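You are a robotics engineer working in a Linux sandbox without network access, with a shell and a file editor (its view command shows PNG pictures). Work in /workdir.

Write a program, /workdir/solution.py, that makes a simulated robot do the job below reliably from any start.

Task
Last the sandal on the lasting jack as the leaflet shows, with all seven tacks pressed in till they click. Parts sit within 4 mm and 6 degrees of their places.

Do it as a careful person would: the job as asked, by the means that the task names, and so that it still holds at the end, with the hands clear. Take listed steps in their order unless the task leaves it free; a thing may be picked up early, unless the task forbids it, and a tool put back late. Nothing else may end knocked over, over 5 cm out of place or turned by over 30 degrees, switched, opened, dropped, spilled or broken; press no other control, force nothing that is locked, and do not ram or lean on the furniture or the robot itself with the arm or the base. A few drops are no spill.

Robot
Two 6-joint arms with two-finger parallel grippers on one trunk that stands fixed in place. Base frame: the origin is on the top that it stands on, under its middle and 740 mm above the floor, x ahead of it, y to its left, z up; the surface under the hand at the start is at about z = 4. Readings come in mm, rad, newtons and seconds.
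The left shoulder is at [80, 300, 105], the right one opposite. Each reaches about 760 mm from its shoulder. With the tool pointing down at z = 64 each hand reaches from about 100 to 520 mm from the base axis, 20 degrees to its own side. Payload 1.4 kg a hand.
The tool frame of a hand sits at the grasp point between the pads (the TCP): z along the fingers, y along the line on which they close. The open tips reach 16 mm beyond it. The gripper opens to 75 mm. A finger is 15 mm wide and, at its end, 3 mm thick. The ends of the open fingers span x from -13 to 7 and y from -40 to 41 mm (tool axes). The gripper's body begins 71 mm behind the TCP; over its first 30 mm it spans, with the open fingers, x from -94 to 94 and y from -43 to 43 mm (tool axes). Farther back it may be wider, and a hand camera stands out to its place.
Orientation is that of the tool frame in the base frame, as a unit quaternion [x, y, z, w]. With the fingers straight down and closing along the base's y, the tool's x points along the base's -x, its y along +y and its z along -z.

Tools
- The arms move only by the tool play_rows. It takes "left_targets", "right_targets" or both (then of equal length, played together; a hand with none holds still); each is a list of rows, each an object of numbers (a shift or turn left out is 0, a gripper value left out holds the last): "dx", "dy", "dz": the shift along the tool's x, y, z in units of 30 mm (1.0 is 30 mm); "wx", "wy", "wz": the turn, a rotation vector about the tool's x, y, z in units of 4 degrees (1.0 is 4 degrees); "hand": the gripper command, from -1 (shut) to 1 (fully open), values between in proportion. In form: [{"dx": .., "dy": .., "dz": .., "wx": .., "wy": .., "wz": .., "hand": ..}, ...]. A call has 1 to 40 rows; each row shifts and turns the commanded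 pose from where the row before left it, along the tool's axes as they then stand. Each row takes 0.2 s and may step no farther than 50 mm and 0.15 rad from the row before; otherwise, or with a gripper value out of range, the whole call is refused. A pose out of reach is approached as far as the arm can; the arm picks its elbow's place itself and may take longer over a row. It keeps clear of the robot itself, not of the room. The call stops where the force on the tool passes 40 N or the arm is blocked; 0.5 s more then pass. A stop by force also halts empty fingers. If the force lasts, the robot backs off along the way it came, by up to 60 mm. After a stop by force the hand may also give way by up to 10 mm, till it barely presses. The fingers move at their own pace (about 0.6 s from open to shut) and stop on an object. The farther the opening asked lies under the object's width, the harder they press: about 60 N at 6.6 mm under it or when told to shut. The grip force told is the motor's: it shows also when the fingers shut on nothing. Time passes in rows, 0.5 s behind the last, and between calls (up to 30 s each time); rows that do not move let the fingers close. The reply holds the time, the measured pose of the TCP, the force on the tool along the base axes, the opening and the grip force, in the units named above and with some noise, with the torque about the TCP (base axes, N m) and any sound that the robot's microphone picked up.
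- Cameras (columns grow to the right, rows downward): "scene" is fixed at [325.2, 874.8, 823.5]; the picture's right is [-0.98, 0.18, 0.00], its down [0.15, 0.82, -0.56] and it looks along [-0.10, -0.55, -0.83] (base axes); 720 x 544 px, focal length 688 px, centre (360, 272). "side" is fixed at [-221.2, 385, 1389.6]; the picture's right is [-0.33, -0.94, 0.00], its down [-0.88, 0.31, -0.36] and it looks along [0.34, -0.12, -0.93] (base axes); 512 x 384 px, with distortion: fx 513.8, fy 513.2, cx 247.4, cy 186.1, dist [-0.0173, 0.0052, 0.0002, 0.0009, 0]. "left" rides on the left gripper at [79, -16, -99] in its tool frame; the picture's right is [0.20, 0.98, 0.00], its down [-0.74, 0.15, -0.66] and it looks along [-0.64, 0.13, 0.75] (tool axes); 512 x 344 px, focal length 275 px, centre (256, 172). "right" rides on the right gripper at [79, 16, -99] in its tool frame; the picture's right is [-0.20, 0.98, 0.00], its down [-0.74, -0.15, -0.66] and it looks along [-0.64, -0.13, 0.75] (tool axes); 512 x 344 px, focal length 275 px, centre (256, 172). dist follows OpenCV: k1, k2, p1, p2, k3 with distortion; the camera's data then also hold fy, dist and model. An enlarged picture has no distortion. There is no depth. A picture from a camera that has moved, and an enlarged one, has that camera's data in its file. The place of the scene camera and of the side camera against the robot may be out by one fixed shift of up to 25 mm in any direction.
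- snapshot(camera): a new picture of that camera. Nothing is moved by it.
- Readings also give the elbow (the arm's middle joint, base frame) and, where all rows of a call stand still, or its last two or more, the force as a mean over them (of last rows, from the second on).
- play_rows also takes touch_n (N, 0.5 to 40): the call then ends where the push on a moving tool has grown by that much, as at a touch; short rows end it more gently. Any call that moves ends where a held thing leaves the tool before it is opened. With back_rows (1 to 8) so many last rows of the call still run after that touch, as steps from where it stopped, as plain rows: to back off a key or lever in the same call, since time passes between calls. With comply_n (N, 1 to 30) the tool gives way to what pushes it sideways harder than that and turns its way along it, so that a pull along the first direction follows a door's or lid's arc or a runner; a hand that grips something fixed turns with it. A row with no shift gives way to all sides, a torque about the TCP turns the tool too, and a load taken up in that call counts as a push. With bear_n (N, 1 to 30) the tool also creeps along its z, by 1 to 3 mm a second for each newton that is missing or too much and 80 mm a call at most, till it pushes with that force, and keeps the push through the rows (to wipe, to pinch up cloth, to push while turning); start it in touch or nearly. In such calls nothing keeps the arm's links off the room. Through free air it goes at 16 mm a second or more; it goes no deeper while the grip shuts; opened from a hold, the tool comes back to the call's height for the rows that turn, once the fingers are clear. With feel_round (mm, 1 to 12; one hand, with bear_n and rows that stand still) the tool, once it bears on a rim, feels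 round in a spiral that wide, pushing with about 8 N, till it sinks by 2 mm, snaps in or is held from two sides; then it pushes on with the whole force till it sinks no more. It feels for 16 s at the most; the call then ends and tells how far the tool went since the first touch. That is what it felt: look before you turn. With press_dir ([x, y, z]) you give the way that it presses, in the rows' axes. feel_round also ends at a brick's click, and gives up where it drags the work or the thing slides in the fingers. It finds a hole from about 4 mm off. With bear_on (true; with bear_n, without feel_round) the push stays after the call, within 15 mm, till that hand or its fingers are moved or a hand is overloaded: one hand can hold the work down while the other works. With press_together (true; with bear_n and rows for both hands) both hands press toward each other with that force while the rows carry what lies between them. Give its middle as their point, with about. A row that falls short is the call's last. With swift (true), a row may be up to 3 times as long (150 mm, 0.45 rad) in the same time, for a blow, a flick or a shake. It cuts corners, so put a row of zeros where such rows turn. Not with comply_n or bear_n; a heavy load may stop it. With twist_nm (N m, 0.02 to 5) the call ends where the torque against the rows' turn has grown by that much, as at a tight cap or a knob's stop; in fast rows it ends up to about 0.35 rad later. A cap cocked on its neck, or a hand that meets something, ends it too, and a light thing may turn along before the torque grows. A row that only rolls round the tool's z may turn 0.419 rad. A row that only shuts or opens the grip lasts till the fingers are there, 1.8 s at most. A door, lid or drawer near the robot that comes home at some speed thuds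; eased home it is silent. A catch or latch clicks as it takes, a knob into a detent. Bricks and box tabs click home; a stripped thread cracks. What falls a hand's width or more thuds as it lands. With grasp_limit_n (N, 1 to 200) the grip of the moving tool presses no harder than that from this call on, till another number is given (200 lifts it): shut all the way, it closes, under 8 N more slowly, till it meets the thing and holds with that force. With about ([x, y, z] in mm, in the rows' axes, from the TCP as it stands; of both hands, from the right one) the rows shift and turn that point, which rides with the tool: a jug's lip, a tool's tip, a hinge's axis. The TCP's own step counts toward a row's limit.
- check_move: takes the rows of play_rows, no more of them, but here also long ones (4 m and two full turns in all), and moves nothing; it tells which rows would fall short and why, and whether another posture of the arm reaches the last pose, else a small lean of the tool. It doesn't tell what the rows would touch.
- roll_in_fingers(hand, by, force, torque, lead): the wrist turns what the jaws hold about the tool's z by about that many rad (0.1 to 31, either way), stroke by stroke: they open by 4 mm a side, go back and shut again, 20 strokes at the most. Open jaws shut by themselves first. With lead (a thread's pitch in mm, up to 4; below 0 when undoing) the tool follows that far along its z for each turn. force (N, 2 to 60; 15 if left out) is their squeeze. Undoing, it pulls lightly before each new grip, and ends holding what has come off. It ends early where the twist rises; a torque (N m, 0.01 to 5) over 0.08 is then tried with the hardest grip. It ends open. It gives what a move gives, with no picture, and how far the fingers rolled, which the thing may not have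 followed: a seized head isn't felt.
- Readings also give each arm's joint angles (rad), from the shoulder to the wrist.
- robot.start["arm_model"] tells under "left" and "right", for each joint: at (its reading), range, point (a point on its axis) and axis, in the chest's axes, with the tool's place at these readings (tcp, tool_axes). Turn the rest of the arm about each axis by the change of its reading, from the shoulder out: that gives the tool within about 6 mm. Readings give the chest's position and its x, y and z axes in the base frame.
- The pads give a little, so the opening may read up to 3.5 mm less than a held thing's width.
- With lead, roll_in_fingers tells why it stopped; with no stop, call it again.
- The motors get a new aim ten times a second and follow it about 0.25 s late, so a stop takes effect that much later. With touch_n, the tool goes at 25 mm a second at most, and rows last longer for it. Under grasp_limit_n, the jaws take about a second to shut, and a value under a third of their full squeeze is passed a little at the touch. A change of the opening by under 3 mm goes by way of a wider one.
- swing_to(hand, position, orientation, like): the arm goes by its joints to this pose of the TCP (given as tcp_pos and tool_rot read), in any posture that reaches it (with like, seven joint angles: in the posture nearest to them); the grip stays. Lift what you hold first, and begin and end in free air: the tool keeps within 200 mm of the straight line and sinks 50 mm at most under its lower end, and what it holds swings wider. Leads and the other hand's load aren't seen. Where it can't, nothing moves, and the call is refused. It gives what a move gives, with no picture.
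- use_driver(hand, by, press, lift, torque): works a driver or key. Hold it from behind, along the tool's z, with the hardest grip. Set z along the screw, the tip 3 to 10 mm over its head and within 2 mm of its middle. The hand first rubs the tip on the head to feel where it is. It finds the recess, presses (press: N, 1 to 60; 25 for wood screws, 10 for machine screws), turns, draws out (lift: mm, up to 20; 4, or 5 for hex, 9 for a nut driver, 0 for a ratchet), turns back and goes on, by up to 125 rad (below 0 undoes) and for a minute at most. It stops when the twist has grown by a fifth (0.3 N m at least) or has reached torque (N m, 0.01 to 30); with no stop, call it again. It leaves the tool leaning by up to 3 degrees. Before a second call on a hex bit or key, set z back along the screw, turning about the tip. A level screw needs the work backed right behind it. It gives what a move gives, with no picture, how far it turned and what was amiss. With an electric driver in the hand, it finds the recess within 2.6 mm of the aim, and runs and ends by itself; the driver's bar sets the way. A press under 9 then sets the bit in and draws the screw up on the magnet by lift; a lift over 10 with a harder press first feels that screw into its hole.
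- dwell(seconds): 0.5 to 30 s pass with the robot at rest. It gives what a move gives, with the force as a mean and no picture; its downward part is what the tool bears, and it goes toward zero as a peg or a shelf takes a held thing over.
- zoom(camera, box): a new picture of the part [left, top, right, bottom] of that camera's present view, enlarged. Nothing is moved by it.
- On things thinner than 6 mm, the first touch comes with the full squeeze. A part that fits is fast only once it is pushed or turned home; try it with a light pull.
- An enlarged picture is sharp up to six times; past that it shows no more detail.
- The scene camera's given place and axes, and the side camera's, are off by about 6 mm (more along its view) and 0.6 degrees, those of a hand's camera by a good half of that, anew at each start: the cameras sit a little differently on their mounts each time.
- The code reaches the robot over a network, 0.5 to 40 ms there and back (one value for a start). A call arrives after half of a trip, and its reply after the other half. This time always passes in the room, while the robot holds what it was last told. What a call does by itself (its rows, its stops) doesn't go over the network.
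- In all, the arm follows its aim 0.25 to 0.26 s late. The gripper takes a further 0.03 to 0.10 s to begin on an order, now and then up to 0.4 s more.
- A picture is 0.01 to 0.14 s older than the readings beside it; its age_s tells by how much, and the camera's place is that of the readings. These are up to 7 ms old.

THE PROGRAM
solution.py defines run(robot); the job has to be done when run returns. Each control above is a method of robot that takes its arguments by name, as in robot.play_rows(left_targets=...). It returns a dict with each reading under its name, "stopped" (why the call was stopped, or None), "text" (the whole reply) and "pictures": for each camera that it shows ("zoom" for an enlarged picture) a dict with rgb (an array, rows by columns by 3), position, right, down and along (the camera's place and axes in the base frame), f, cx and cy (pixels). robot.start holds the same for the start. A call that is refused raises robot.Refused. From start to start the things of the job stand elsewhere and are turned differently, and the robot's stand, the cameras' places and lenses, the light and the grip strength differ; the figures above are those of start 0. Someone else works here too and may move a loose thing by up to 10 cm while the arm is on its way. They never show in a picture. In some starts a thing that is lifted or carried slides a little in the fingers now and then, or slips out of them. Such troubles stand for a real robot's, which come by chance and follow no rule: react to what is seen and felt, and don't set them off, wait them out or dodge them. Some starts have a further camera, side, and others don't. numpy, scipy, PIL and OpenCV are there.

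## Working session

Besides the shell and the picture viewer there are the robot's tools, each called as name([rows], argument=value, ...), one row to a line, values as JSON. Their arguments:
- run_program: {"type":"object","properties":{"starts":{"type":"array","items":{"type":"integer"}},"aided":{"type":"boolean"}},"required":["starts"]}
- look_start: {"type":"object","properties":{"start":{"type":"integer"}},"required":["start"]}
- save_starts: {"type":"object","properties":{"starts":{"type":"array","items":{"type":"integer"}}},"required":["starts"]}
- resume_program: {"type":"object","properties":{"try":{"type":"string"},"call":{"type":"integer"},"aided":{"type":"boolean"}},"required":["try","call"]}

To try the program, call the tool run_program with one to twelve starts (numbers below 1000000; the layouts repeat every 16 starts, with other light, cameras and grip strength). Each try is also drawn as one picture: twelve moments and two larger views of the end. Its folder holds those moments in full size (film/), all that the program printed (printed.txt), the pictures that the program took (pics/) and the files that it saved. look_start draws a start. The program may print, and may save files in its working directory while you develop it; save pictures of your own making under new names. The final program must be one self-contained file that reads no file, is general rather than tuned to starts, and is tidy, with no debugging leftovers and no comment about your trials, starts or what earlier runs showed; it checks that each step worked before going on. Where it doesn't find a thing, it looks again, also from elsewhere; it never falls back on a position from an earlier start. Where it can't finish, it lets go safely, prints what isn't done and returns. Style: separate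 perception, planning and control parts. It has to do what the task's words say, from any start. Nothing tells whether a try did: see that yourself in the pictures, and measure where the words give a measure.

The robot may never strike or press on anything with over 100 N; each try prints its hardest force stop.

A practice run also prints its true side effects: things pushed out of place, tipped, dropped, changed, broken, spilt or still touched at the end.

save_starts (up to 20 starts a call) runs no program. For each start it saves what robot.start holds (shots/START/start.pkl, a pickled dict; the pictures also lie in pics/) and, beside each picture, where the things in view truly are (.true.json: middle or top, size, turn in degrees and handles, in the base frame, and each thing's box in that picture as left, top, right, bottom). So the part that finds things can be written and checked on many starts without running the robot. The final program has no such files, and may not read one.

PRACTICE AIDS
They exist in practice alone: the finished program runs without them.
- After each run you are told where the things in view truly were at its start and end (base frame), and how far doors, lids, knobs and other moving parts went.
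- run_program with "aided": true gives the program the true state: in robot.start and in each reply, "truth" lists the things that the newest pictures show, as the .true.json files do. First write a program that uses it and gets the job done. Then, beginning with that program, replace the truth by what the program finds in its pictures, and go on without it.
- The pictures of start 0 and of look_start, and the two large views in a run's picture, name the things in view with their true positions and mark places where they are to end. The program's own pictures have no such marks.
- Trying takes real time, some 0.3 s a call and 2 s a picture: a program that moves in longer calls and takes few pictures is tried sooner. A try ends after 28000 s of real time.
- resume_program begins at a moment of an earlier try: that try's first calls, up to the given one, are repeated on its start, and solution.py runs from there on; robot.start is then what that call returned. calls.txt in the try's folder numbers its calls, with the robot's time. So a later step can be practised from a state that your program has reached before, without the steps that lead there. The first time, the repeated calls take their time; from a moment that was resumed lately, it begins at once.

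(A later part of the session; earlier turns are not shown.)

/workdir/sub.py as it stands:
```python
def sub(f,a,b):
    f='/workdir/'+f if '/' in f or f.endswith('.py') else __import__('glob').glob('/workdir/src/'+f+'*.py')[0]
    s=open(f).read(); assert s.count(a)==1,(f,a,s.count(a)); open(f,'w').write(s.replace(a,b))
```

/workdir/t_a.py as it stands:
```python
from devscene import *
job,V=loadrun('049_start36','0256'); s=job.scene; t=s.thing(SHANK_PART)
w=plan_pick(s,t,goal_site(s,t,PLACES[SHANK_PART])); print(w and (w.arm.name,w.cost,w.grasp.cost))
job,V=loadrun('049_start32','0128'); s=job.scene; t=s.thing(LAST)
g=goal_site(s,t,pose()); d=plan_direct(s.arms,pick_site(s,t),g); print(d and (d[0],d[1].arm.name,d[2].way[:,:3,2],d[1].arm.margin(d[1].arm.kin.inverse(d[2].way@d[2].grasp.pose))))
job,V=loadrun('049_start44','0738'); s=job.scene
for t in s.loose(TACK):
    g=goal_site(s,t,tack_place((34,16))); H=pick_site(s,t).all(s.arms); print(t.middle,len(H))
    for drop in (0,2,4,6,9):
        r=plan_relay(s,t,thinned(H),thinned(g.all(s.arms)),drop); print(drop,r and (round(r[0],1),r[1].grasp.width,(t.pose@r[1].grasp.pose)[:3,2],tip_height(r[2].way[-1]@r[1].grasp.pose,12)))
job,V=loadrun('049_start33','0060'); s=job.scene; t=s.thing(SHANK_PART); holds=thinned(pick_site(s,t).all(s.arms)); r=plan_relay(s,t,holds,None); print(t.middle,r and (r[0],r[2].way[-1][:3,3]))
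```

```bash
cd /workdir && python - <<'E'
from sub import sub
sub('b1_', 'PINS = (64, 108)\n', 'PINS = (64, 108)\nSOCKET_LEVEL = 73.8\n')
sub('b1_', '(72.2, 0)], -73.8, 6.3', '(72.2, 0)], -SOCKET_LEVEL, 6.3')
E
time python t_a.py; cat src/d2_transfer.py
```

```text
('left', np.float64(0.19365877152292085), np.float64(2.703760110266659))
None


# ======================================================================
# Planning: which hand takes a thing how, and where it changes its hold
# ======================================================================

class Thing:
    def __init__(self, part, T, placed=False):
        self.part, self.pose, self.placed = part, T, placed
        self.missed = []    # the poses of the grasps that have failed on it
        self.asides = 0     # how often it was to be set aside

    @property
    def middle(self):
        return self.part.middle(self.pose)

    @property
    def lowest(self):
        return apply(self.pose, self.part.corners)[:, 2].min()

    @property
    def cloud(self):
        return apply(self.pose, self.part.cloud)

    @property
    def light(self):
        """Whether a finger may brush it."""
        return not self.placed and self.part is not LAST

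    def lies_on(self, other):
        """Whether it lies on a larger thing, or leans on it."""
        points, under = self.cloud[::3], other.cloud
        away, nearest = cKDTree(under).query(points, distance_upper_bound=4)
        near = np.isfinite(away)
        raised = self.middle[2] > other.lowest or self.part in (VAMP, BAND)
        return self.part.radius < other.part.radius and raised and near.any() and (points[near, 2] - under[nearest[near], 2]).max() > 0


def tack_place(hole):
    return pose([*hole, TAB_TOP if hole[1] else INSOLE])


class Scene:
    """What is known of the bench."""

    def __init__(self, arms):
        self.arms, self.jack, self.things, self.lost = arms, None, [], []
        self.trunk = robot_shape(arms)
        self.robot = [(self.trunk.surface(9), 5.0)]

    def thing(self, part):
        return next((t for t in self.things if t.part is part), None)

    def loose(self, part):
        return [t for t in self.things if t.part is part and not t.placed]

    def lose(self, thing):
        self.things.remove(thing)
        self.lost.append(thing)

    def tack_at(self, hole):
        """The tack that stands in a hole."""
        place = self.thing(LAST).pose @ tack_place(hole)
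        return next((t for t in self.lying() if t.part is TACK and t.pose[2, 2] > 0.95 and gap(t.pose, place)[0] < 8), None)

    def with_only(self, things):
        scene = copy.copy(self)
        scene.things = list(things)
        return scene

    def assembly(self, without=()):
        """The last with all that is on it, as one shape in the last's frame."""
        last = self.thing(LAST)
        return joined([t.part.mesh.moved(inv(last.pose) @ t.pose) for t in self.things if t.placed and t not in without])

    def base_for(self, thing):
        """The shape that a thing is put on, and its pose."""
        return (JACK, self.jack) if thing.part is LAST else (self.assembly([thing]), self.thing(LAST).pose)

    def move_assembly(self, T):
        change = T @ inv(self.thing(LAST).pose)
        for thing in self.things:
            if thing.placed:
                thing.pose = change @ thing.pose

    def may_bear(self, part, T):
        """Whether what a part is put on, the jack or the last on it, can have this pose."""
        return np.less(gap(T @ LAST_ON_JACK if part is LAST else T, self.jack @ LAST_ON_JACK), (11, 4.5 * DEG)).all()

    def inspect(self, thing, guesses, views, stale=(), offsets=()):
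        """Measures a thing on the jack or the last, together with what it is on. Returns its pose there, or None.

        A tack or the shank is first taken to be where the first guess says, as holes and pins leave it no other place.
        """
        part, (shape, base), found = thing.part, self.base_for(thing), []
        tries = [(3, np.array([0.5, 0.5, 2.5, 0.02, 0.02, 0.02]), guesses[0])] * (part in (TACK, SHANK_PART))
        tries += [(reach, reach * np.repeat([0.8, 0.012], 3), guess) for reach in (3.5, 9) for guess in guesses]
        for reach, sigma, guess in tries:
            bodies = [Body(shape, base, (1.5, 1.5, 1, 0.01, 0.01, 0.02)), Body(part.mesh, base @ guess, sigma, None, stale)]
            under, fit = fit_shapes(bodies, views, reach, samples=450, offsets=dict(offsets))
            say("  inspected %.2f %.2f | %.2f %.2f w%.2f" % (under.support, under.seen, fit.support, fit.seen, fit.weakest), dpose(under.pose, fit.pose))  #D
            fit.support *= self.may_bear(part, under.pose)
            found.append((under.support + fit.support + fit.weakest / 2 - 0.04 * len(found), under, fit))
            if under.support > 0.5 and fit.weakest > 0.7:
                break
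        _, under, fit = max(found, key=lambda fit: fit[0])
        for view in [v for v in views if v not in stale]:  #D
            draw("i", view, [(shape, under.drawn[view]), (part.mesh, fit.drawn[view])])  #D
        if fit.support < 0.45:
            return None
        if part is not LAST:
            self.move_assembly(under.pose)
        thing.pose = fit.pose
        return inv(under.pose) @ fit.pose

    def missing(self, part):
        return (sum(map(len, HOLES.values())) if part is TACK else 1) - sum(t.part is part for t in self.things)

    def find(self, part, views, count, rejected, everywhere=False, on_sole=False):
        """Fits for parts that are not yet known. Grey parts are told from grey furniture only when asked."""
        ignored = [(LEAFLET, self.jack)] + [(NEXT_TABLES, self.jack)] * (part is not LAST)
        if part in GREY_PARTS and not everywhere:
            ignored += [(JACK, self.jack), (self.trunk, pose())]
        return find_parts(part, views, self.jack, [(t.part, t.pose) for t in self.lying()], count, ignored, rejected, on_sole)

    def blockers(self, thing):
        """The posed shapes that may hide some of a thing."""
        near = [t for t in self.lying([thing]) if np.linalg.norm(t.middle - thing.middle) < t.part.radius + thing.part.radius + 20]
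        return [(BENCH, self.jack)] + [(t.part.mesh, t.pose) for t in near]

    def footprints(self):
        furniture = [apply(self.jack, points) for points, _ in furniture_clouds()[:3]]
        return np.concatenate(furniture + [self.robot[0][0]] + [t.cloud for t in self.lying()])

    def lying(self, without=()):
        held = [arm.held for arm in self.arms]
        return [t for t in self.things if t not in without and t not in held]

    def hard_clouds(self, without=(), close=False):
        """What a hand must not touch. Unless it works close to the sandal, it gives that a wide berth."""
        things = [(t.cloud, 2.0 if not t.placed else 0.4 if close else 9.0) for t in self.lying(without) if not t.light]
        return self.robot + [(apply(self.jack, points), slack) for points, slack in furniture_clouds()] + things

    def soft_clouds(self, without=()):
        return [(t.cloud, 1.0) for t in self.lying(without) if t.light]

    def around(self, arm, without=()):
        """All that this arm must keep clear of on its way."""
        other = arm.partner
        clouds = arm_clouds(other, other.q, other.opening)
        if other.held and other.held not in without:
            clouds.append((other.held.cloud, 1.0))
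        if self.jack is None:
            unknown = box([0, 1], [-700, 700], [0, 500]).moved(pose([490, 0, 0], rot(Y * 30 * DEG)))
            return Obstacles(clouds + self.robot + [(unknown.surface(25), 10.0)], floor=100.0)
        return Obstacles(clouds + self.hard_clouds(without) + self.soft_clouds(without))


@functools.lru_cache(None)
def part_obstacles(part):
    return Obstacles([(part.cloud, 0.0)], floor=-1e4)


@functools.lru_cache(None)
def usable_grasps(part):
    """The grasps in which the closing fingers meet only what they are to hold, centred on it and with its true width."""
    grasps = []
    for grasp in part.grasps:
        x, y, z = apply(inv(grasp.pose), part.cloud).T
        rear, front, inner = (np.interp(-z, -FINGER_SECTIONS[:, 0], FINGER_SECTIONS[:, k]) for k in (1, 2, 3))
        between = (z < FINGERTIP) & (x > rear) & (x < front) & (np.abs(y) < grasp.width / 2 + 14)
        if between.any():
            low, high = (y + inner)[between].min(), (y - inner)[between].max()
            if high - low < min(grasp.width * 1.3 + 4, OPEN - 10):
                extra = min(abs(high - low - grasp.width) * 0.1, 0.6)
                grasps.append(grasp._replace(pose=grasp.pose @ pose(Y * (low + high) / 2), width=high - low, cost=grasp.cost + extra))
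    return grasps


def rough_costs(arm, poses, grasps, floor=0.0):
    """For each pose of a part and each grasp: a cost from the joints' ranges and the floor alone, or infinity."""
    tools = poses[..., None, :, :] @ np.array([g.pose for g in grasps])
    tips = tip_height(tools, np.array([g.width + 8 for g in grasps])) + [2.5 * g.touching for g in grasps]
    body = (tools[..., 2, :3] @ arm.balls[:, :3].T + tools[..., 2, 3:] - arm.balls[:, 3]).min(-1) - 3
    costs, free = np.full(tips.shape, np.inf), np.minimum(tips, body) > floor
    margin = arm.margin(arm.kin.inverse(tools[free]))
    costs[free] = np.where(margin > LEAST_MARGIN, 4 * np.maximum(0.3 - margin, 0), np.inf)
    return costs


Work = collections.namedtuple("Work", "arm grasp way direction opening cost")
Work.__doc__ = """How a hand works at a site.

The held part goes along the way (poses, from free air to where it rests); the empty hand comes in
along the direction, or leaves against it, with this opening.
"""
BACKINGS = np.array([0, 4, 9, 16, 28, 45.0])


def present_hold(arm):
    return Work(arm, arm.grasp._replace(pose=inv(arm.in_hand), cost=0), None, None, None, 0)


class Site:
    """Where a part lies or is to go: the ways there, each with its toll, of which the least number of poses must be passed."""

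    def __init__(self, part, ways, hard, soft=None, least=None, spares=(24, 12), grasps=None, by_sight=False, tolls=0):
        self.part, self.ways, self.hard, self.soft, self.spares, self.by_sight = part, ways, hard, soft, spares, by_sight
        self.tolls = np.reshape(tolls, (-1, 1))
        self.least = least or len(ways[0])
        self.grasps = usable_grasps(part) if grasps is None else grasps
        self.known, self.rough = {}, {}

    def eased(self, by):
        return Site(self.part, self.ways, self.hard.eased(by), self.soft, self.least, self.spares, self.grasps, tolls=self.tolls)

    def rough_costs(self, arm, grasps):
        ends = np.array([[way[0], way[self.least - 1]] for way in self.ways])
        return rough_costs(arm, ends, grasps, self.hard.floor).max(1) + self.tolls

    def bounds(self, arm):
        """For each of the grasps, the least that it can cost."""
        if arm not in self.rough:
            self.rough[arm] = self.rough_costs(arm, self.grasps)
        return self.rough[arm].min(0)

    def best(self, arm, k):
        if (arm, k) not in self.known:
            self.bounds(arm)
            self.known[arm, k] = self.work(arm, self.grasps[k], self.rough[arm][:, k])
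        return self.known[arm, k]

    def all(self, arms):
        works = [self.best(arm, k) for arm in arms for k in np.flatnonzero(np.isfinite(self.bounds(arm)))]
        return sorted(filter(None, works), key=lambda work: work.cost + work.grasp.cost)

    def least_cost(self, arms):
        least = np.inf
        for bound, a, k in sorted((bound + self.grasps[k].cost, a, k) for a, arm in enumerate(arms) for k, bound in enumerate(self.bounds(arm))):
            work = bound < least and self.best(arms[a], k)
            least = min(least, work.cost + work.grasp.cost) if work else least
        return least

    def work(self, arm, grasp, rough=None):
        """The cheapest way to work here with one grasp, or None."""
        rough = self.rough_costs(arm, [grasp])[:, 0] if rough is None else rough
        best = None
        for k in np.argsort(rough, kind="stable"):
            if rough[k] >= (best.cost - 0.3 if best else np.inf):
                break
            found = self.along(arm, grasp, self.ways[k], rough[k])
            best = found if found and (not best or found.cost < best.cost) else best
        return best

    def along(self, arm, grasp, way, cost):
        tools = shifted(way @ grasp.pose, -2.5 * grasp.touching * way[:, :3, :3] @ grasp.approach)
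        q = arm.kin.inverse(tools)
        count = np.cumprod(arm.margin(q) > LEAST_MARGIN).sum()
        if count < self.least:
            return None
        if self.part is LAST:
            cost += 25 * max(np.abs(arm.give(q[0], LAST_WEIGHT * Z, apply(inv(grasp.pose), LAST_BALANCE))).max() - 0.07, 0)
        count = np.cumprod(posture_room(arm, q[:count], grasp.width, self.hard) > 0).sum()
        for n in range(count, self.least - 1, -1):
            found = self.way_in(arm, grasp, way[n - 1], tools[n - 1])
            if found:
                short = 0.02 * np.linalg.norm(way[n - 1, :3, 3] - way[-1, :3, 3])
                return Work(arm, grasp, way[:n], found[1], found[2], cost + short + found[0])
        return None

    def way_in(self, arm, grasp, T, tool):
        """The cost, direction and opening with which the empty hand best gets to the tool pose."""
        directions, best = [T[:3, :3] @ grasp.approach], None
        directions += [d for d in (tool[:3, 2], -Z) if np.dot(d, directions[0]) < 0.99 and np.dot(d, tool[:3, 2]) > 0.3]
        for (k, direction), spare in itertools.product(enumerate(directions), self.spares):
            opening = min(OPEN, grasp.width + spare)
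            cost = 0.1 * k + 0.5 * self.spares.index(spare)
            if best and best[0] <= cost:
                continue
            tools = shifted(tool, -BACKINGS[:, None] * direction)
            q = arm.kin.inverse(tools)
            if arm.margin(q).min() < LEAST_MARGIN:
                continue
            own = part_obstacles(self.part).hand_room(inv(T) @ tools, opening, arm.balls).min()
            room = posture_room(arm, q, opening, self.hard) if own > 0.8 else [-1]
            if min(room) < 0 or room[-1] < 5:
                continue
            guard = guarded_room(arm.kin, q[0], opening)
            if guard < -25:
                continue
            cost += 0.3 * max(3.5 - own, 0) + 0.15 * max(3 - min(room), 0) + 0.1 * max(12 - guard, 0)
            if self.soft:
                brush = min(self.soft.hand_room(tools, opening, arm.balls).min(), self.soft.finger_room(tool, grasp.width))
                cost += 0.3 * max(2.5 - brush, 0) + 4 * (brush < -0.5) + max(-brush, 0) * 0.5
            if self.by_sight:
                middle = self.part.middle(T)
                rays = unit(carried(tools[3::2], arm.calibration.mount()[None, :3, 3]) - middle) * np.arange(16, 120, 4)[:, None]
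                cost += 1.5 * (self.hard.ball_room(middle + rays, 2.0).min(1) < 0).sum()
< truncated lines 301-452 >
...ssing(t.part) > 0]
    points = np.concatenate([p for p, _ in scene.hard_clouds([thing]) + scene.soft_clouds([thing])] + [mounted] + unknown)
    tree = cKDTree(points[points[:, 2] < 150][::2, :2], balanced_tree=False)
    grid = apply(scene.jack, [(x, y, 0) for x in range(-280, 340, 12) for y in range(-230, 250, 12)]) * [1, 1, 0]
    room = tree.query(grid[:, :2])[0]
    need = min(0.8 * thing.part.radius, 45)
    spare = np.minimum(room, thing.part.radius + 55) - need
    edge = -np.abs(apply(inv(scene.jack), grid)[:, 0] - 20).clip(min=250) + 250
    cramped = sum(np.maximum(225 - np.linalg.norm(grid - arm.kin.base * [1, 1, 0], axis=1), 0) for arm in scene.arms)
    score, spots = spare + edge - np.linalg.norm(grid - [260, 0, 0], axis=1) * 0.04 - 200 * (grid[:, 0] < 110) - 0.4 * cramped, []
    while len(spots) < count and score.max() > -10:
        k = score.argmax()
        if spare[k] > 8:
            spots.append((grid[k], (max(50 - spare[k], 0) + cramped[k]) * 0.03))
        score[np.linalg.norm(grid - grid[k], axis=1) < 70] = -np.inf
    return spots


def costs_of(works, poses, floor=-0.01):
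    """For each pose of the part and each work's arm and grasp: a rough cost, with what the work itself costs."""
    costs = np.zeros((len(poses), len(works)))
    for arm in {work.arm for work in works}:
        own = [k for k, work in enumerate(works) if work.arm is arm]
        costs[:, own] = rough_costs(arm, poses, [works[k].grasp for k in own], floor)
    return costs + [work.cost + work.grasp.cost for work in works]


def plan_relay(scene, thing, holds, finals, drop=0.0):
    """Where to lay the thing down for a new hold: (cost, the first hold, the work of laying it down), or None.

    With no final holds given, any free place will do. The fingertips may meet the bench so much earlier than the thing.
    """
    part, spots = thing.part, free_spots(scene, thing)
    rests = [(rest, 0) for rest in (part.rests[:1] if part in (LAST, TACK) else part.rests[:3])]
    if not finals and part.radius < 60:
        rests.append((shifted(thing.pose, -np.r_[thing.middle[:2], thing.lowest]), 4))
    choices = [(pose(spot, rot(Z * yaw * DEG)) @ rest, cost + unsteady)
               for spot, cost in spots for rest, unsteady in rests for yaw in range(0, 360, 20)]
    later = scene if part is LAST or scene.thing(LAST).placed else scene.with_only(scene.things + finished_sandal(scene))
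    hard, soft = Obstacles(later.hard_clouds([thing]), -0.01), Obstacles(scene.soft_clouds([thing]), -1e4)
    if part.radius > 60:
        choices = [(T, cost) for T, cost in choices if not any(scrapes(part, lifted(T, [4]), near, 3.5) for near in (hard, soft))]
    if not choices:
        return None
    poses, extra = np.array([c[0] for c in choices]), np.array([c[1] for c in choices])
    first, second = costs_of(holds, poses, -0.01 - drop), costs_of(finals, poses) if finals else np.zeros((len(poses), 1))
    total, best = first.min(1) + second.min(1) + extra, None

    def cheapest(site, works, costs):
        for k in np.argsort(costs)[:4]:
            found = np.isfinite(costs[k]) and site.work(works[k].arm, works[k].grasp)
            if found:
                return works[k].cost + works[k].grasp.cost + found.cost, works[k], found
        return None

    for n in np.argsort(total)[:70]:
        if total[n] >= (best[0] - 0.8 if best else np.inf):
            break
        site = Site(part, [lifted(poses[n], (45, 25, 10, 0))], hard, soft, by_sight=part.radius < 60)
        again = cheapest(site, finals, second[n]) if finals else (0,)
        down = again and cheapest(site.eased(drop), holds, first[n])
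        if down and (not best or down[0] + again[0] + extra[n] < best[0]):
            best = down[0] + again[0] + extra[n], down[1], down[2]
    return best


def plan_laying_down(scene, arm):
    """The work of laying what a hand holds on any free place, or None."""
    plans = (plan_relay(scene, arm.held, [present_hold(arm)], None, drop) for drop in (0, 3.5, 8, 16))
    return next((plan[2] for plan in plans if plan), None)


def plan_retreat(scene, arm, direction):
    """The pose to which an open hand draws back: against the direction, unless another way has more room."""
    obstacles, choices = Obstacles(scene.hard_clouds(close=True) + scene.soft_clouds()), []
    for k, (share, way) in enumerate(itertools.product((1, 0.6), (direction, arm.pose[:3, 2], -Z))):
        tools = shifted(arm.pose, -share * BACKINGS[:, None] * way)
        q = arm.kin.inverse(tools)
        if arm.margin(q[1:]).min() > 0:
            room = posture_room(arm, q, arm.opening, obstacles)
            lack = np.minimum(room[0] + 0.1 * share * BACKINGS, 2.5) - room
            choices.append((max(lack.max(), 1) + 0.1 * k + 1.0 * (way is not direction), tools[-1]))
    return min(choices, key=lambda choice: choice[0], default=(0, arm.pose))[1]


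def handover_site(scene, part, T, giver, q, grasp, fixed):
    clouds = arm_clouds(giver, q, grasp.width + 12)
    return Site(part, [T[None]], Obstacles(fixed + clouds), spares=(22, 12))


def plan_handover(scene, thing, holds, finals):
    """Where to hold the thing up for the other hand: (cost, the first hold, the thing's pose), or None."""
    part = thing.part
    turns = Rotation.random(1500, random_state=CHANCE).as_matrix()
    middles = CHANCE.uniform([250, -70, 210], [400, 70, 330], (len(turns), 3))
    poses = np.array([pose(middle - R @ part.centre, R) for middle, R in zip(middles, turns)])
    first, second = costs_of(holds, poses), costs_of(finals, poses)
    pairs = []
    for a, b in itertools.product(range(len(holds)), range(len(finals))):
        costs = first[:, a] + second[:, b]
        if holds[a].arm is not finals[b].arm and np.isfinite(costs.min()):
            pairs.append((costs.min(), a, b, costs))

    @functools.lru_cache(None)
    def giving(a):
        return Obstacles(hand_clouds(holds[a].arm, holds[a].grasp.pose, holds[a].grasp.width + 12), -1e4)

    fixed = scene.hard_clouds([thing])
    around = Obstacles(fixed + scene.soft_clouds([thing]))
    for _, a, b, costs in sorted(pairs, key=lambda pair: pair[0])[:600]:
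        hold, final = holds[a], finals[b]
        if giving(a).hand_room(final.grasp.pose[None], final.grasp.width + 12, final.arm.balls)[0] < 2:
            continue
        for n in np.argsort(costs)[:3]:
            tool = poses[n] @ hold.grasp.pose
            q = hold.arm.kin.inverse(np.array([tool, shifted(tool, -40 * tool[:3, 2])]))
            if not np.isfinite(costs[n]) or hold.arm.margin(q).min() < LEAST_MARGIN:
                continue
            if posture_room(hold.arm, q, hold.grasp.width, around, apply(inv(hold.grasp.pose), part.sketch)).min() < 15:
                continue
            if handover_site(scene, part, poses[n], hold.arm, q[0], hold.grasp, fixed).work(final.arm, final.grasp):
                return costs[n], hold, poses[n]
    return None


def thinned(works, count=36):
    """The cheapest works, and an even choice of the others."""
    return works if len(works) <= count else works[:8] + works[8::math.ceil((len(works) - 8) / (count - 8))]


def plan_change_of_hold(scene, thing, holds, goal):
    """How to get from one of the holds to one that works at the goal: (cost, hold, work of laying down or pose to hold up)."""
    holds, finals = thinned(holds), thinned(goal.all(scene.arms))
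    if not holds or not finals:
        return None
    drop = 3.0 * (thing not in scene.lying())
    relay = plan_relay(scene, thing, holds, finals, drop) or thing.part is TACK and plan_relay(scene, thing, holds, finals, drop + 6)
    if relay and relay[0] < 7 or thing.part in (TACK, SHANK_PART):
        return relay or None
    handover = plan_handover(scene, thing, holds, finals)
    return handover if handover and (not relay or handover[0] + 3 < relay[0]) else relay


def plan_pick(scene, thing, goal):
    """How best to take up a thing that is to go to the goal, be it with a change of hold on the way, or only aside."""
    source = pick_site(scene, thing)
    if goal is None:
        holds = thinned(source.all(scene.arms))
        relay = holds and plan_relay(scene, thing, holds, None)
        return relay[1] if relay else None
    direct = plan_direct(scene.arms, source, goal)
    if direct and direct[0] < 5:
        return direct[1]
    holds = source.all(scene.arms)
    change = plan_change_of_hold(scene, thing, holds, goal)
    if direct and (not change or direct[0] < change[0] + 3):
        return direct[1]
    return change[1] if change else next(iter(holds), None)


def sightlines(arm, middle, outward, distance):
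    """The postures in which the camera looks past the fingers at a place, from these directions and distances."""
    def frames(z, y):
        x = unit(np.cross(y, z))
        return np.stack([x, np.cross(z, x), z], -1)

    aim = unit(np.c_[CHANCE.uniform([-0.3, -0.36], [0.3, -0.28], (len(outward), 2)), np.ones(len(outward))])
    cameras = shifted(np.eye(4), middle + outward * distance[:, None])
    cameras[:, :3, :3] = frames(-outward, CHANCE.normal(size=outward.shape)) @ np.swapaxes(frames(aim, Y), 1, 2)
    return arm.kin.inverse(cameras @ inv(arm.calibration.mount()))


def plan_view(scene, arms, middle, radius, earlier=()):
    """An arm and a posture from which its camera sees a place well, and from another side than in earlier views."""
    count, choices = 1500, []
    sight = Obstacles([(points[np.linalg.norm(points - middle, axis=1) > radius + 6], 0) for points, _ in scene.hard_clouds()], -1e4)
    for arm in arms:
        outward = unit(CHANCE.normal(size=(count, 3)) * [0.55, 0.55, 0] + Z)
        distance = 170 + 1.4 * radius + CHANCE.uniform(0, 150, count)
        q = sightlines(arm, middle, outward, distance)
        cost = joint_span(q, arm.q) / 500 + distance / 200 + 3 * (1 - outward[:, 2]) + arm.parked * 0.7
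        for view in earlier:
            cost += 4 * np.maximum(0.6 - np.linalg.norm(outward - unit(view.pose[:3, 3] - middle), axis=1), 0)
        good = np.flatnonzero(arm.margin(q) > 0.12)
        good = good[np.argsort(cost[good])[:120]]
        rays = middle + outward[good, None] * np.arange(10, 170, 7)[:, None]
        cost[good] += 3 * (sight.ball_room(rays, 0.0).min(1) < min(radius / 2 + 4, 15))
        choices += [(cost[k], arm, q[k]) for k in good]
    around = {arm: Obstacles(scene.hard_clouds() + scene.soft_clouds() + arm_clouds(arm.partner, PARK, OPEN)) for arm in arms}
    for _, arm, q in sorted(choices, key=lambda choice: choice[0]):
        if posture_room(arm, q[None], OPEN, around[arm])[0] > 14:
            return arm, q
    return None


def watch_posts(scene, arm, middle, postures, load):
    """Postures, each with a cost, from which an arm can watch a place while the other one works in these postures."""
    count, worker = 6000, arm.partner
    outward = unit(np.c_[CHANCE.normal(size=(count, 2)), 0.1 + np.abs(CHANCE.normal(size=count))])
    distance = CHANCE.uniform(230, 430, count)
    q = sightlines(arm, middle, outward, distance)
    cost = joint_span(q, arm.q) / 900 + distance / 400
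    good = np.flatnonzero(arm.margin(q) > 0.12)
    rays = middle + outward[good, None] * distance[good, None, None] * np.linspace(0.1, 1, 16)[:, None]
    apart = np.linalg.norm(rays[:, :, None] - link_balls(worker, postures[0])[0], axis=3) - LINK_RADII
    good = good[apart.min((1, 2), initial=AMPLE) > 15]
    busy = [(points, slack + 20) for posture in postures for points, slack in arm_clouds(worker, posture, worker.opening)]
    busy += [(carried(worker.kin.forward(postures), load).reshape(-1, 3), 25.0)]
    obstacles, chosen = Obstacles(scene.hard_clouds() + scene.soft_clouds() + busy), []
    for k in good[np.argsort(cost[good])]:
        if len(chosen) < 20 and (outward[chosen] @ outward[k] < 0.965).all() and posture_room(arm, q[k][None], OPEN, obstacles)[0] > 14:
            chosen.append(k)
    return [(q[k], cost[k]) for k in chosen]


def insight(view, shapes, focus, blockers):
    """How much a view tells of where two posed shapes lie against each other near the focus (3 by 3, 1 / mm^2)."""
    scatter = 0.2 ** 2 * np.eye(2)
    for mesh, T in shapes:
        outline = Outline(mesh, T, view, shapes + blockers, 1.5, margin=2.0 * (mesh is shapes[0][0]))
        away = cKDTree(focus).query(apply(T, outline.points))[0]
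        weights = 1.5 * outline.depth / view.f / (1 + (away / 25) ** 2) * 250 / np.maximum(outline.depth, 150)
        weights *= mesh is not TACK.mesh or outline.points[:, 2] < -0.5      # only its pin tells where a tack's tip is
        scatter += np.linalg.inv((outline.normals.T * weights) @ outline.normals + 1e-3 * np.eye(2))
    sight = unit(focus.mean(0) - view.pose[:3, 3])
    across = view.pose[:3, :2] - np.outer(sight, sight @ view.pose[:3, :2])
    return across @ np.linalg.inv(scatter) @ across.T


def plan_watch(scene, arm, base, focus, tools, along):
    """One or two postures from which an arm measures what the other one holds against a posed shape.

    The holder goes through these tool poses, and is watched from the last posture at the second of them.
    Errors along one direction matter less.
    """
    worker, mesh = arm.partner, arm.partner.held.part.mesh
    postures = worker.kin.inverse(tools)
    posts = watch_posts(scene, arm, focus.mean(0), postures, apply(worker.in_hand, worker.held.part.sketch))
    posts += [(arm.q, -0.5)] * (not arm.parked)

    def told(view, k):
        hand = worker.hand._replace(tool=tools[k])
        view.hand, view.beside = (hand, None) if view.hand.name == worker.name else (view.hand, hand)
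        return insight(view, [base, (mesh, tools[k] @ worker.in_hand)], focus, [(LEAFLET, scene.jack)])

    def error(information):
        return math.sqrt(np.trace((np.eye(3) - 0.75 * np.outer(along, along)) @ np.linalg.inv(information)))

    own = [told(worker.viewpoint(postures[k]), k) for k in (0, 1)]
    seen = [[told(arm.viewpoint(q), k) for k in (0, 1)] for q, _ in posts]

    def cost(order):
        first, then = own[0] + sum(seen[k][0] for k in order), own[1] + seen[order[-1]][1]
        return error(first + then + np.eye(3) / 16) + 0.3 * error(then + np.eye(3)) + sum(0.03 * (1 + posts[k][1]) for k in order)

    orders = [order for count in (1, 2) for order in itertools.permutations(range(len(posts)), count)]
    best = min(orders, key=cost, default=())
    say("  watch", len(posts), round(cost(best), 2), [(base[1][:3, :3].T @ unit(arm.viewpoint(posts[k][0]).pose[:3, 3] - focus.mean(0))).round(1).tolist() for k in best], "own", round(error(own[1] + np.eye(3)), 2))  #D
    return [posts[k][0] for k in best]Traceback (most recent call last):
  File "/workdir/t_a.py", line 6, in <module>
    job,V=loadrun('049_start44','0738'); s=job.scene
          ~~~~~~~^^^^^^^^^^^^^^^^^^^^^^
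  File "/workdir/dev.py", line 140, in loadrun
    S=pickle.load(open(f'{d}/ck/{ck}.pkl' if ck else sorted(glob.glob(d+'/ck/*.pkl'))[-1],'rb'))
                  ~~~~^^^^^^^^^^^^^^^^^^^^^^^^^^^^^^^^^^^^^^^^^^^^^^^^^^^^^^^^^^^^^^^^^^^^^^^^^
FileNotFoundError: [Errno 2] No such file or directory: '/workdir/runs/049_start44/ck/0738.pkl'

real	0m3.950s
user	0m3.654s
sys	0m0.221s
```

```bash
cd /workdir && sed -n 298,455p src/d2_transfer.py; ls runs/049_start44/ck runs/049_start33/ck | tr '\n' ' '
```

```text
                cost += 1.5 * (self.hard.ball_room(middle + rays, 2.0).min(1) < 0).sum()
            if not best or cost < best[0]:
                best = cost, direction, opening
        return best


def lifted(T, heights):
    return shifted(T, np.outer(heights, Z))


def escape(thing, others):
    """The least level shift after which none of the others overhangs a thing, or None."""
    cell, own = 2.5, thing.cloud
    corner = own[:, :2].min(0) - 8 * cell
    tops = np.full((np.ptp(own[:, :2], axis=0) / cell).astype(int) + 17, -np.inf)
    for other in others:
        cells = np.floor((other.cloud[:, :2] - corner) / cell).astype(int)
        near = ((cells >= 0) & (cells < tops.shape)).all(1)
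        np.maximum.at(tops, tuple(cells[near].T), other.cloud[near, 2])

    def free(shift):
        return (tops[tuple((((own + shift)[:, :2] - corner) / cell).astype(int).T)] < own[:, 2] + 2).all()

    if free(0 * Z):
        return 0 * Z
    for far in (4, 8, 13):
        ways = np.array([way for way in compass(12) if free(far * way)])
        if len(ways):
            return (far + 2) * ways[np.argmax(ways @ ways.sum(0))]
    return None


def pick_site(scene, thing):
    """The ways to take a thing up. Where none leaves the usual room around the hand, less will do."""
    part, lowest = thing.part, thing.lowest
    floor = lowest if part.radius < 60 or lowest < 6 else 0.0
    clouds, soft = ([(points[points[:, 2] > floor + 2.5], slack) for points, slack in clouds]
                    for clouds in (scene.hard_clouds([thing], close=lowest > 70), scene.soft_clouds([thing])))
    hard, soft = Obstacles(clouds, floor - 0.01), Obstacles(soft, -1e4)
    aside = [shifted(thing.pose, [70 * d + 30 * Z, 50 * d + 12 * Z, 20 * d + 8 * Z, 0 * Z]) for d in compass(12)]

    def passable(way):
        return not scrapes(part, [blend(a, b, share) for a, b in zip(way[:2], way[1:]) for share in (0, 0.3, 0.6, 1)], hard)

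    up, shift = [lifted(thing.pose, (45, 25, 10, 0))], escape(thing, [t for t in scene.lying([thing]) if t.light])
    if part is not LAST and shift is not None and shift.any():
        up = list(filter(passable, [shifted(thing.pose, [shift + 45 * Z, shift + 20 * Z, shift + 2 * Z, 0 * Z])])) or up
    covered_over = not (part is LAST and thing.pose[2, 2] > 0.98) and scrapes(part, lifted(thing.pose, np.arange(20, 55, 5)), hard, -3)
    for less, sideways in itertools.product((0, 1.7, 3.4, 5), (True,) if covered_over else (False, True)):
        ways = list(filter(passable, aside)) or up if sideways else up
        grasps = [g._replace(cost=g.cost + less + 1.5 * sum(np.less(gap(g.pose, bad), (8, 0.4)).all() for bad in thing.missed))
                  for g in usable_grasps(part)]
        hard = Obstacles([(points, max(slack - less, -1)) for points, slack in clouds], floor - 0.01) if less else hard
        turns = part.turns[::2] if sideways and part is TACK else part.turns
        site = Site(part, [way @ turn for way in ways for turn in turns], hard, soft, spares=(24, 12, 7), grasps=grasps, by_sight=part.radius < 60)
        if np.isfinite(site.least_cost(scene.arms)):
            break
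    return site


def push_site(scene, tack):
    return Site(TACK, (tack.pose @ TACK.turns)[:, None], Obstacles(scene.hard_clouds([tack], close=True)), None, 1, (0,), pushing_grasps())


def pick_cost(scene, thing):
    return pick_site(scene, thing).least_cost(scene.arms)


def finished_sandal(scene):
    return [Thing(part, scene.jack @ LAST_ON_JACK @ place, placed=True) for part, place in PLACES.items()]


def under_the_work(scene, thing):
    """Whether the sandal on the jack would keep the hands from a thing that lies near."""
    if np.linalg.norm(thing.middle - apply(scene.jack @ LAST_ON_JACK, LAST.centre)) > 200 + thing.part.radius:
        return False
    alone, later = scene.with_only([thing]), scene.with_only([thing] + finished_sandal(scene))
    return thing.asides < 3 and pick_cost(later, thing) > max(pick_cost(alone, thing) + 1.5, 3)


def hindrance(scene, thing, spared):
    """A loose thing, not one of the spared, that lies on a thing or keeps the hands from it."""
    cost = pick_cost(scene, thing)
    for other in scene.lying([thing, *spared]):
        if other.placed or other.asides > 2 or np.linalg.norm(other.middle - thing.middle) > other.part.radius + thing.part.radius + 40:
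            continue
        hinders = other.lies_on(thing) or escape(thing, [other]) is None and escape(other, [thing]) is not None
        if cost > 4 and not hinders:
            hinders = pick_cost(scene.with_only(scene.lying([other])), thing) < cost - 3 and pick_cost(scene, other) < cost - 1
        if hinders and plan_pick(scene, other, None):
            return other
    return None


def scrapes(part, poses, obstacles, room=-1.5):
    return obstacles.ball_room(carried(np.array(poses), part.cloud[::4]), 0.0).min() < room


def goal_site(scene, thing, place):
    """The ways onto the jack or the last for a thing whose place is given in the last's frame."""
    part = thing.part
    last = scene.jack @ LAST_ON_JACK if part is LAST else scene.thing(LAST).pose
    hard, least, tolls = Obstacles(scene.hard_clouds([thing], close=True)), None, 0
    if part in (VAMP, BAND):
        stops, ways, least = np.array([250, 236, 222, 211, 204, 196]), [], 4
        hard = hard.eased(-1.4)
        for lift in (3, 6, 8):
            way = np.array([pose([x, 0, TAB_TOP + lift + np.interp(x, [210, 236], [0, 2.5])]) for x in stops])
            clear = part_obstacles(LAST).ball_room(carried(way, part.cloud[::3]), 0.0).min(1)
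            ways.append(way[:max(np.cumprod(clear > 1.7).sum(), least)])
    elif part is HEEL:
        ways = [shifted(place, [(-32, 0, 9), (-18, 0, 5), (-6, 0, 3), (0, 0, 0)])]
    elif part is TACK:
        ways = [lifted(place, (34, 16.5, 2))]
    else:       # a wrist at the end of its range may roll the thing while that is still high up
        heights, rolls, pivot = {LAST: ((58, 41, 17, 0), (10, 6, 2, 0), pose(-SOCKET_LEVEL * Z)),
                                 INSOLE_PART: ((62, 13, 5.2), (10, 0, 0), pose()), SHANK_PART: ((28, 10, 0), (8, 0, 0), pose())}[part]
        ways = [lifted(place, heights) @ [pivot @ twist(np.r_[0, 0, 0, side * roll * DEG * X]) @ inv(pivot) for roll in rolls] for side in (0, 1, -1)]
        tolls = np.repeat([0, 1, 1], len(part.turns))
    spares = (22, 10) if part in (LAST, INSOLE_PART, HEEL) else (12, 7)
    soft = Obstacles(scene.soft_clouds([thing]), -1e4)
    return Site(part, [last @ way @ turn for way in ways for turn in part.turns], hard, soft, least, spares, tolls=tolls)


def slide_sites(scene, thing, place):
    """Where a strap or the heel piece hangs on the last, and its way from there to its place."""
    part, last = thing.part, scene.thing(LAST).pose
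    grasps = None if part is HEEL else tab_grasps(VAMP_RIMS if part is VAMP else BAND_RIMS, SHEET, touching=True)
    along = (inv(last) @ thing.pose)[0, 3] - place[0, 3]
    way = last @ shifted(place, np.outer([1, 0.5, 0], X * along))
    hard = Obstacles(scene.hard_clouds([thing], close=True))
    return [Site(part, [poses], hard, None, least, (14, 8), grasps) for poses, least in ((thing.pose[None], 1), (way, 2))]


def plan_direct(arms, source, goal):
    """The cheapest grasp that works at both sites: (cost, the work at the source, the work at the goal), or None."""
    own = np.array([g.cost for g in source.grasps])
    bounds = np.array([source.bounds(arm) + goal.bounds(arm) + own + arm.parked * 0.2 for arm in arms])
    best = None
    for a, k in zip(*np.unravel_index(np.argsort(bounds, None), bounds.shape)):
        if bounds[a, k] >= (best[0] - 0.4 if best else np.inf):
            break
        take = source.best(arms[a], k)
        put = take and goal.best(arms[a], k)
        if put and (not best or take.cost + put.cost + own[k] < best[0]):
            best = take.cost + put.cost + own[k], take, put
    return best


def free_spots(scene, thing, count=7):
    """Places on the bench with room for the thing and for fingers around it, and a cost for each."""
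    mounted = apply(scene.jack @ LAST_ON_JACK, LAST.sketch)
    unknown = [t.cloud for t in scene.lost if scene.missing(t.part) > 0]
    points = np.concatenate([p for p, _ in scene.hard_clouds([thing]) + scene.soft_clouds([thing])] + [mounted] + unknown)
    tree = cKDTree(points[points[:, 2] < 150][::2, :2], balanced_tree=False)
    grid = apply(scene.jack, [(x, y, 0) for x in range(-280, 340, 12) for y in range(-230, 250, 12)]) * [1, 1, 0]
    room = tree.query(grid[:, :2])[0]
    need = min(0.8 * thing.part.radius, 45)
runs/049_start33/ck: 0060.pkl 0095.pkl 0105.pkl 0127.pkl 0137.pkl 0177.pkl 0182.pkl 0190.pkl 0198.pkl 0207.pkl 0215.pkl 0223.pkl 0232.pkl 0241.pkl 0252.pkl 0260.pkl 0268.pkl 0276.pkl 0277.pkl  runs/049_start44/ck: 0060.pkl 0119.pkl 0146.pkl 0174.pkl 0184.pkl 0225.pkl 0237.pkl 0255.pkl 0279.pkl 0294.pkl 0320.pkl 0339.pkl 0363.pkl 0375.pkl 0400.pkl 0433.pkl 0448.pkl 0474.pkl 0505.pkl 0567.pkl 0594.pkl 0628.pkl 0637.pkl 0662.pkl 0700.pkl 0727.pkl 0734.pkl 0794.pkl 0864.pkl 0939.pkl 1011.pkl 1080.pkl 1149.pkl 1226.pkl 1298.pkl 1369.pkl 1443.pkl 1516.pkl 1526.pkl 
```

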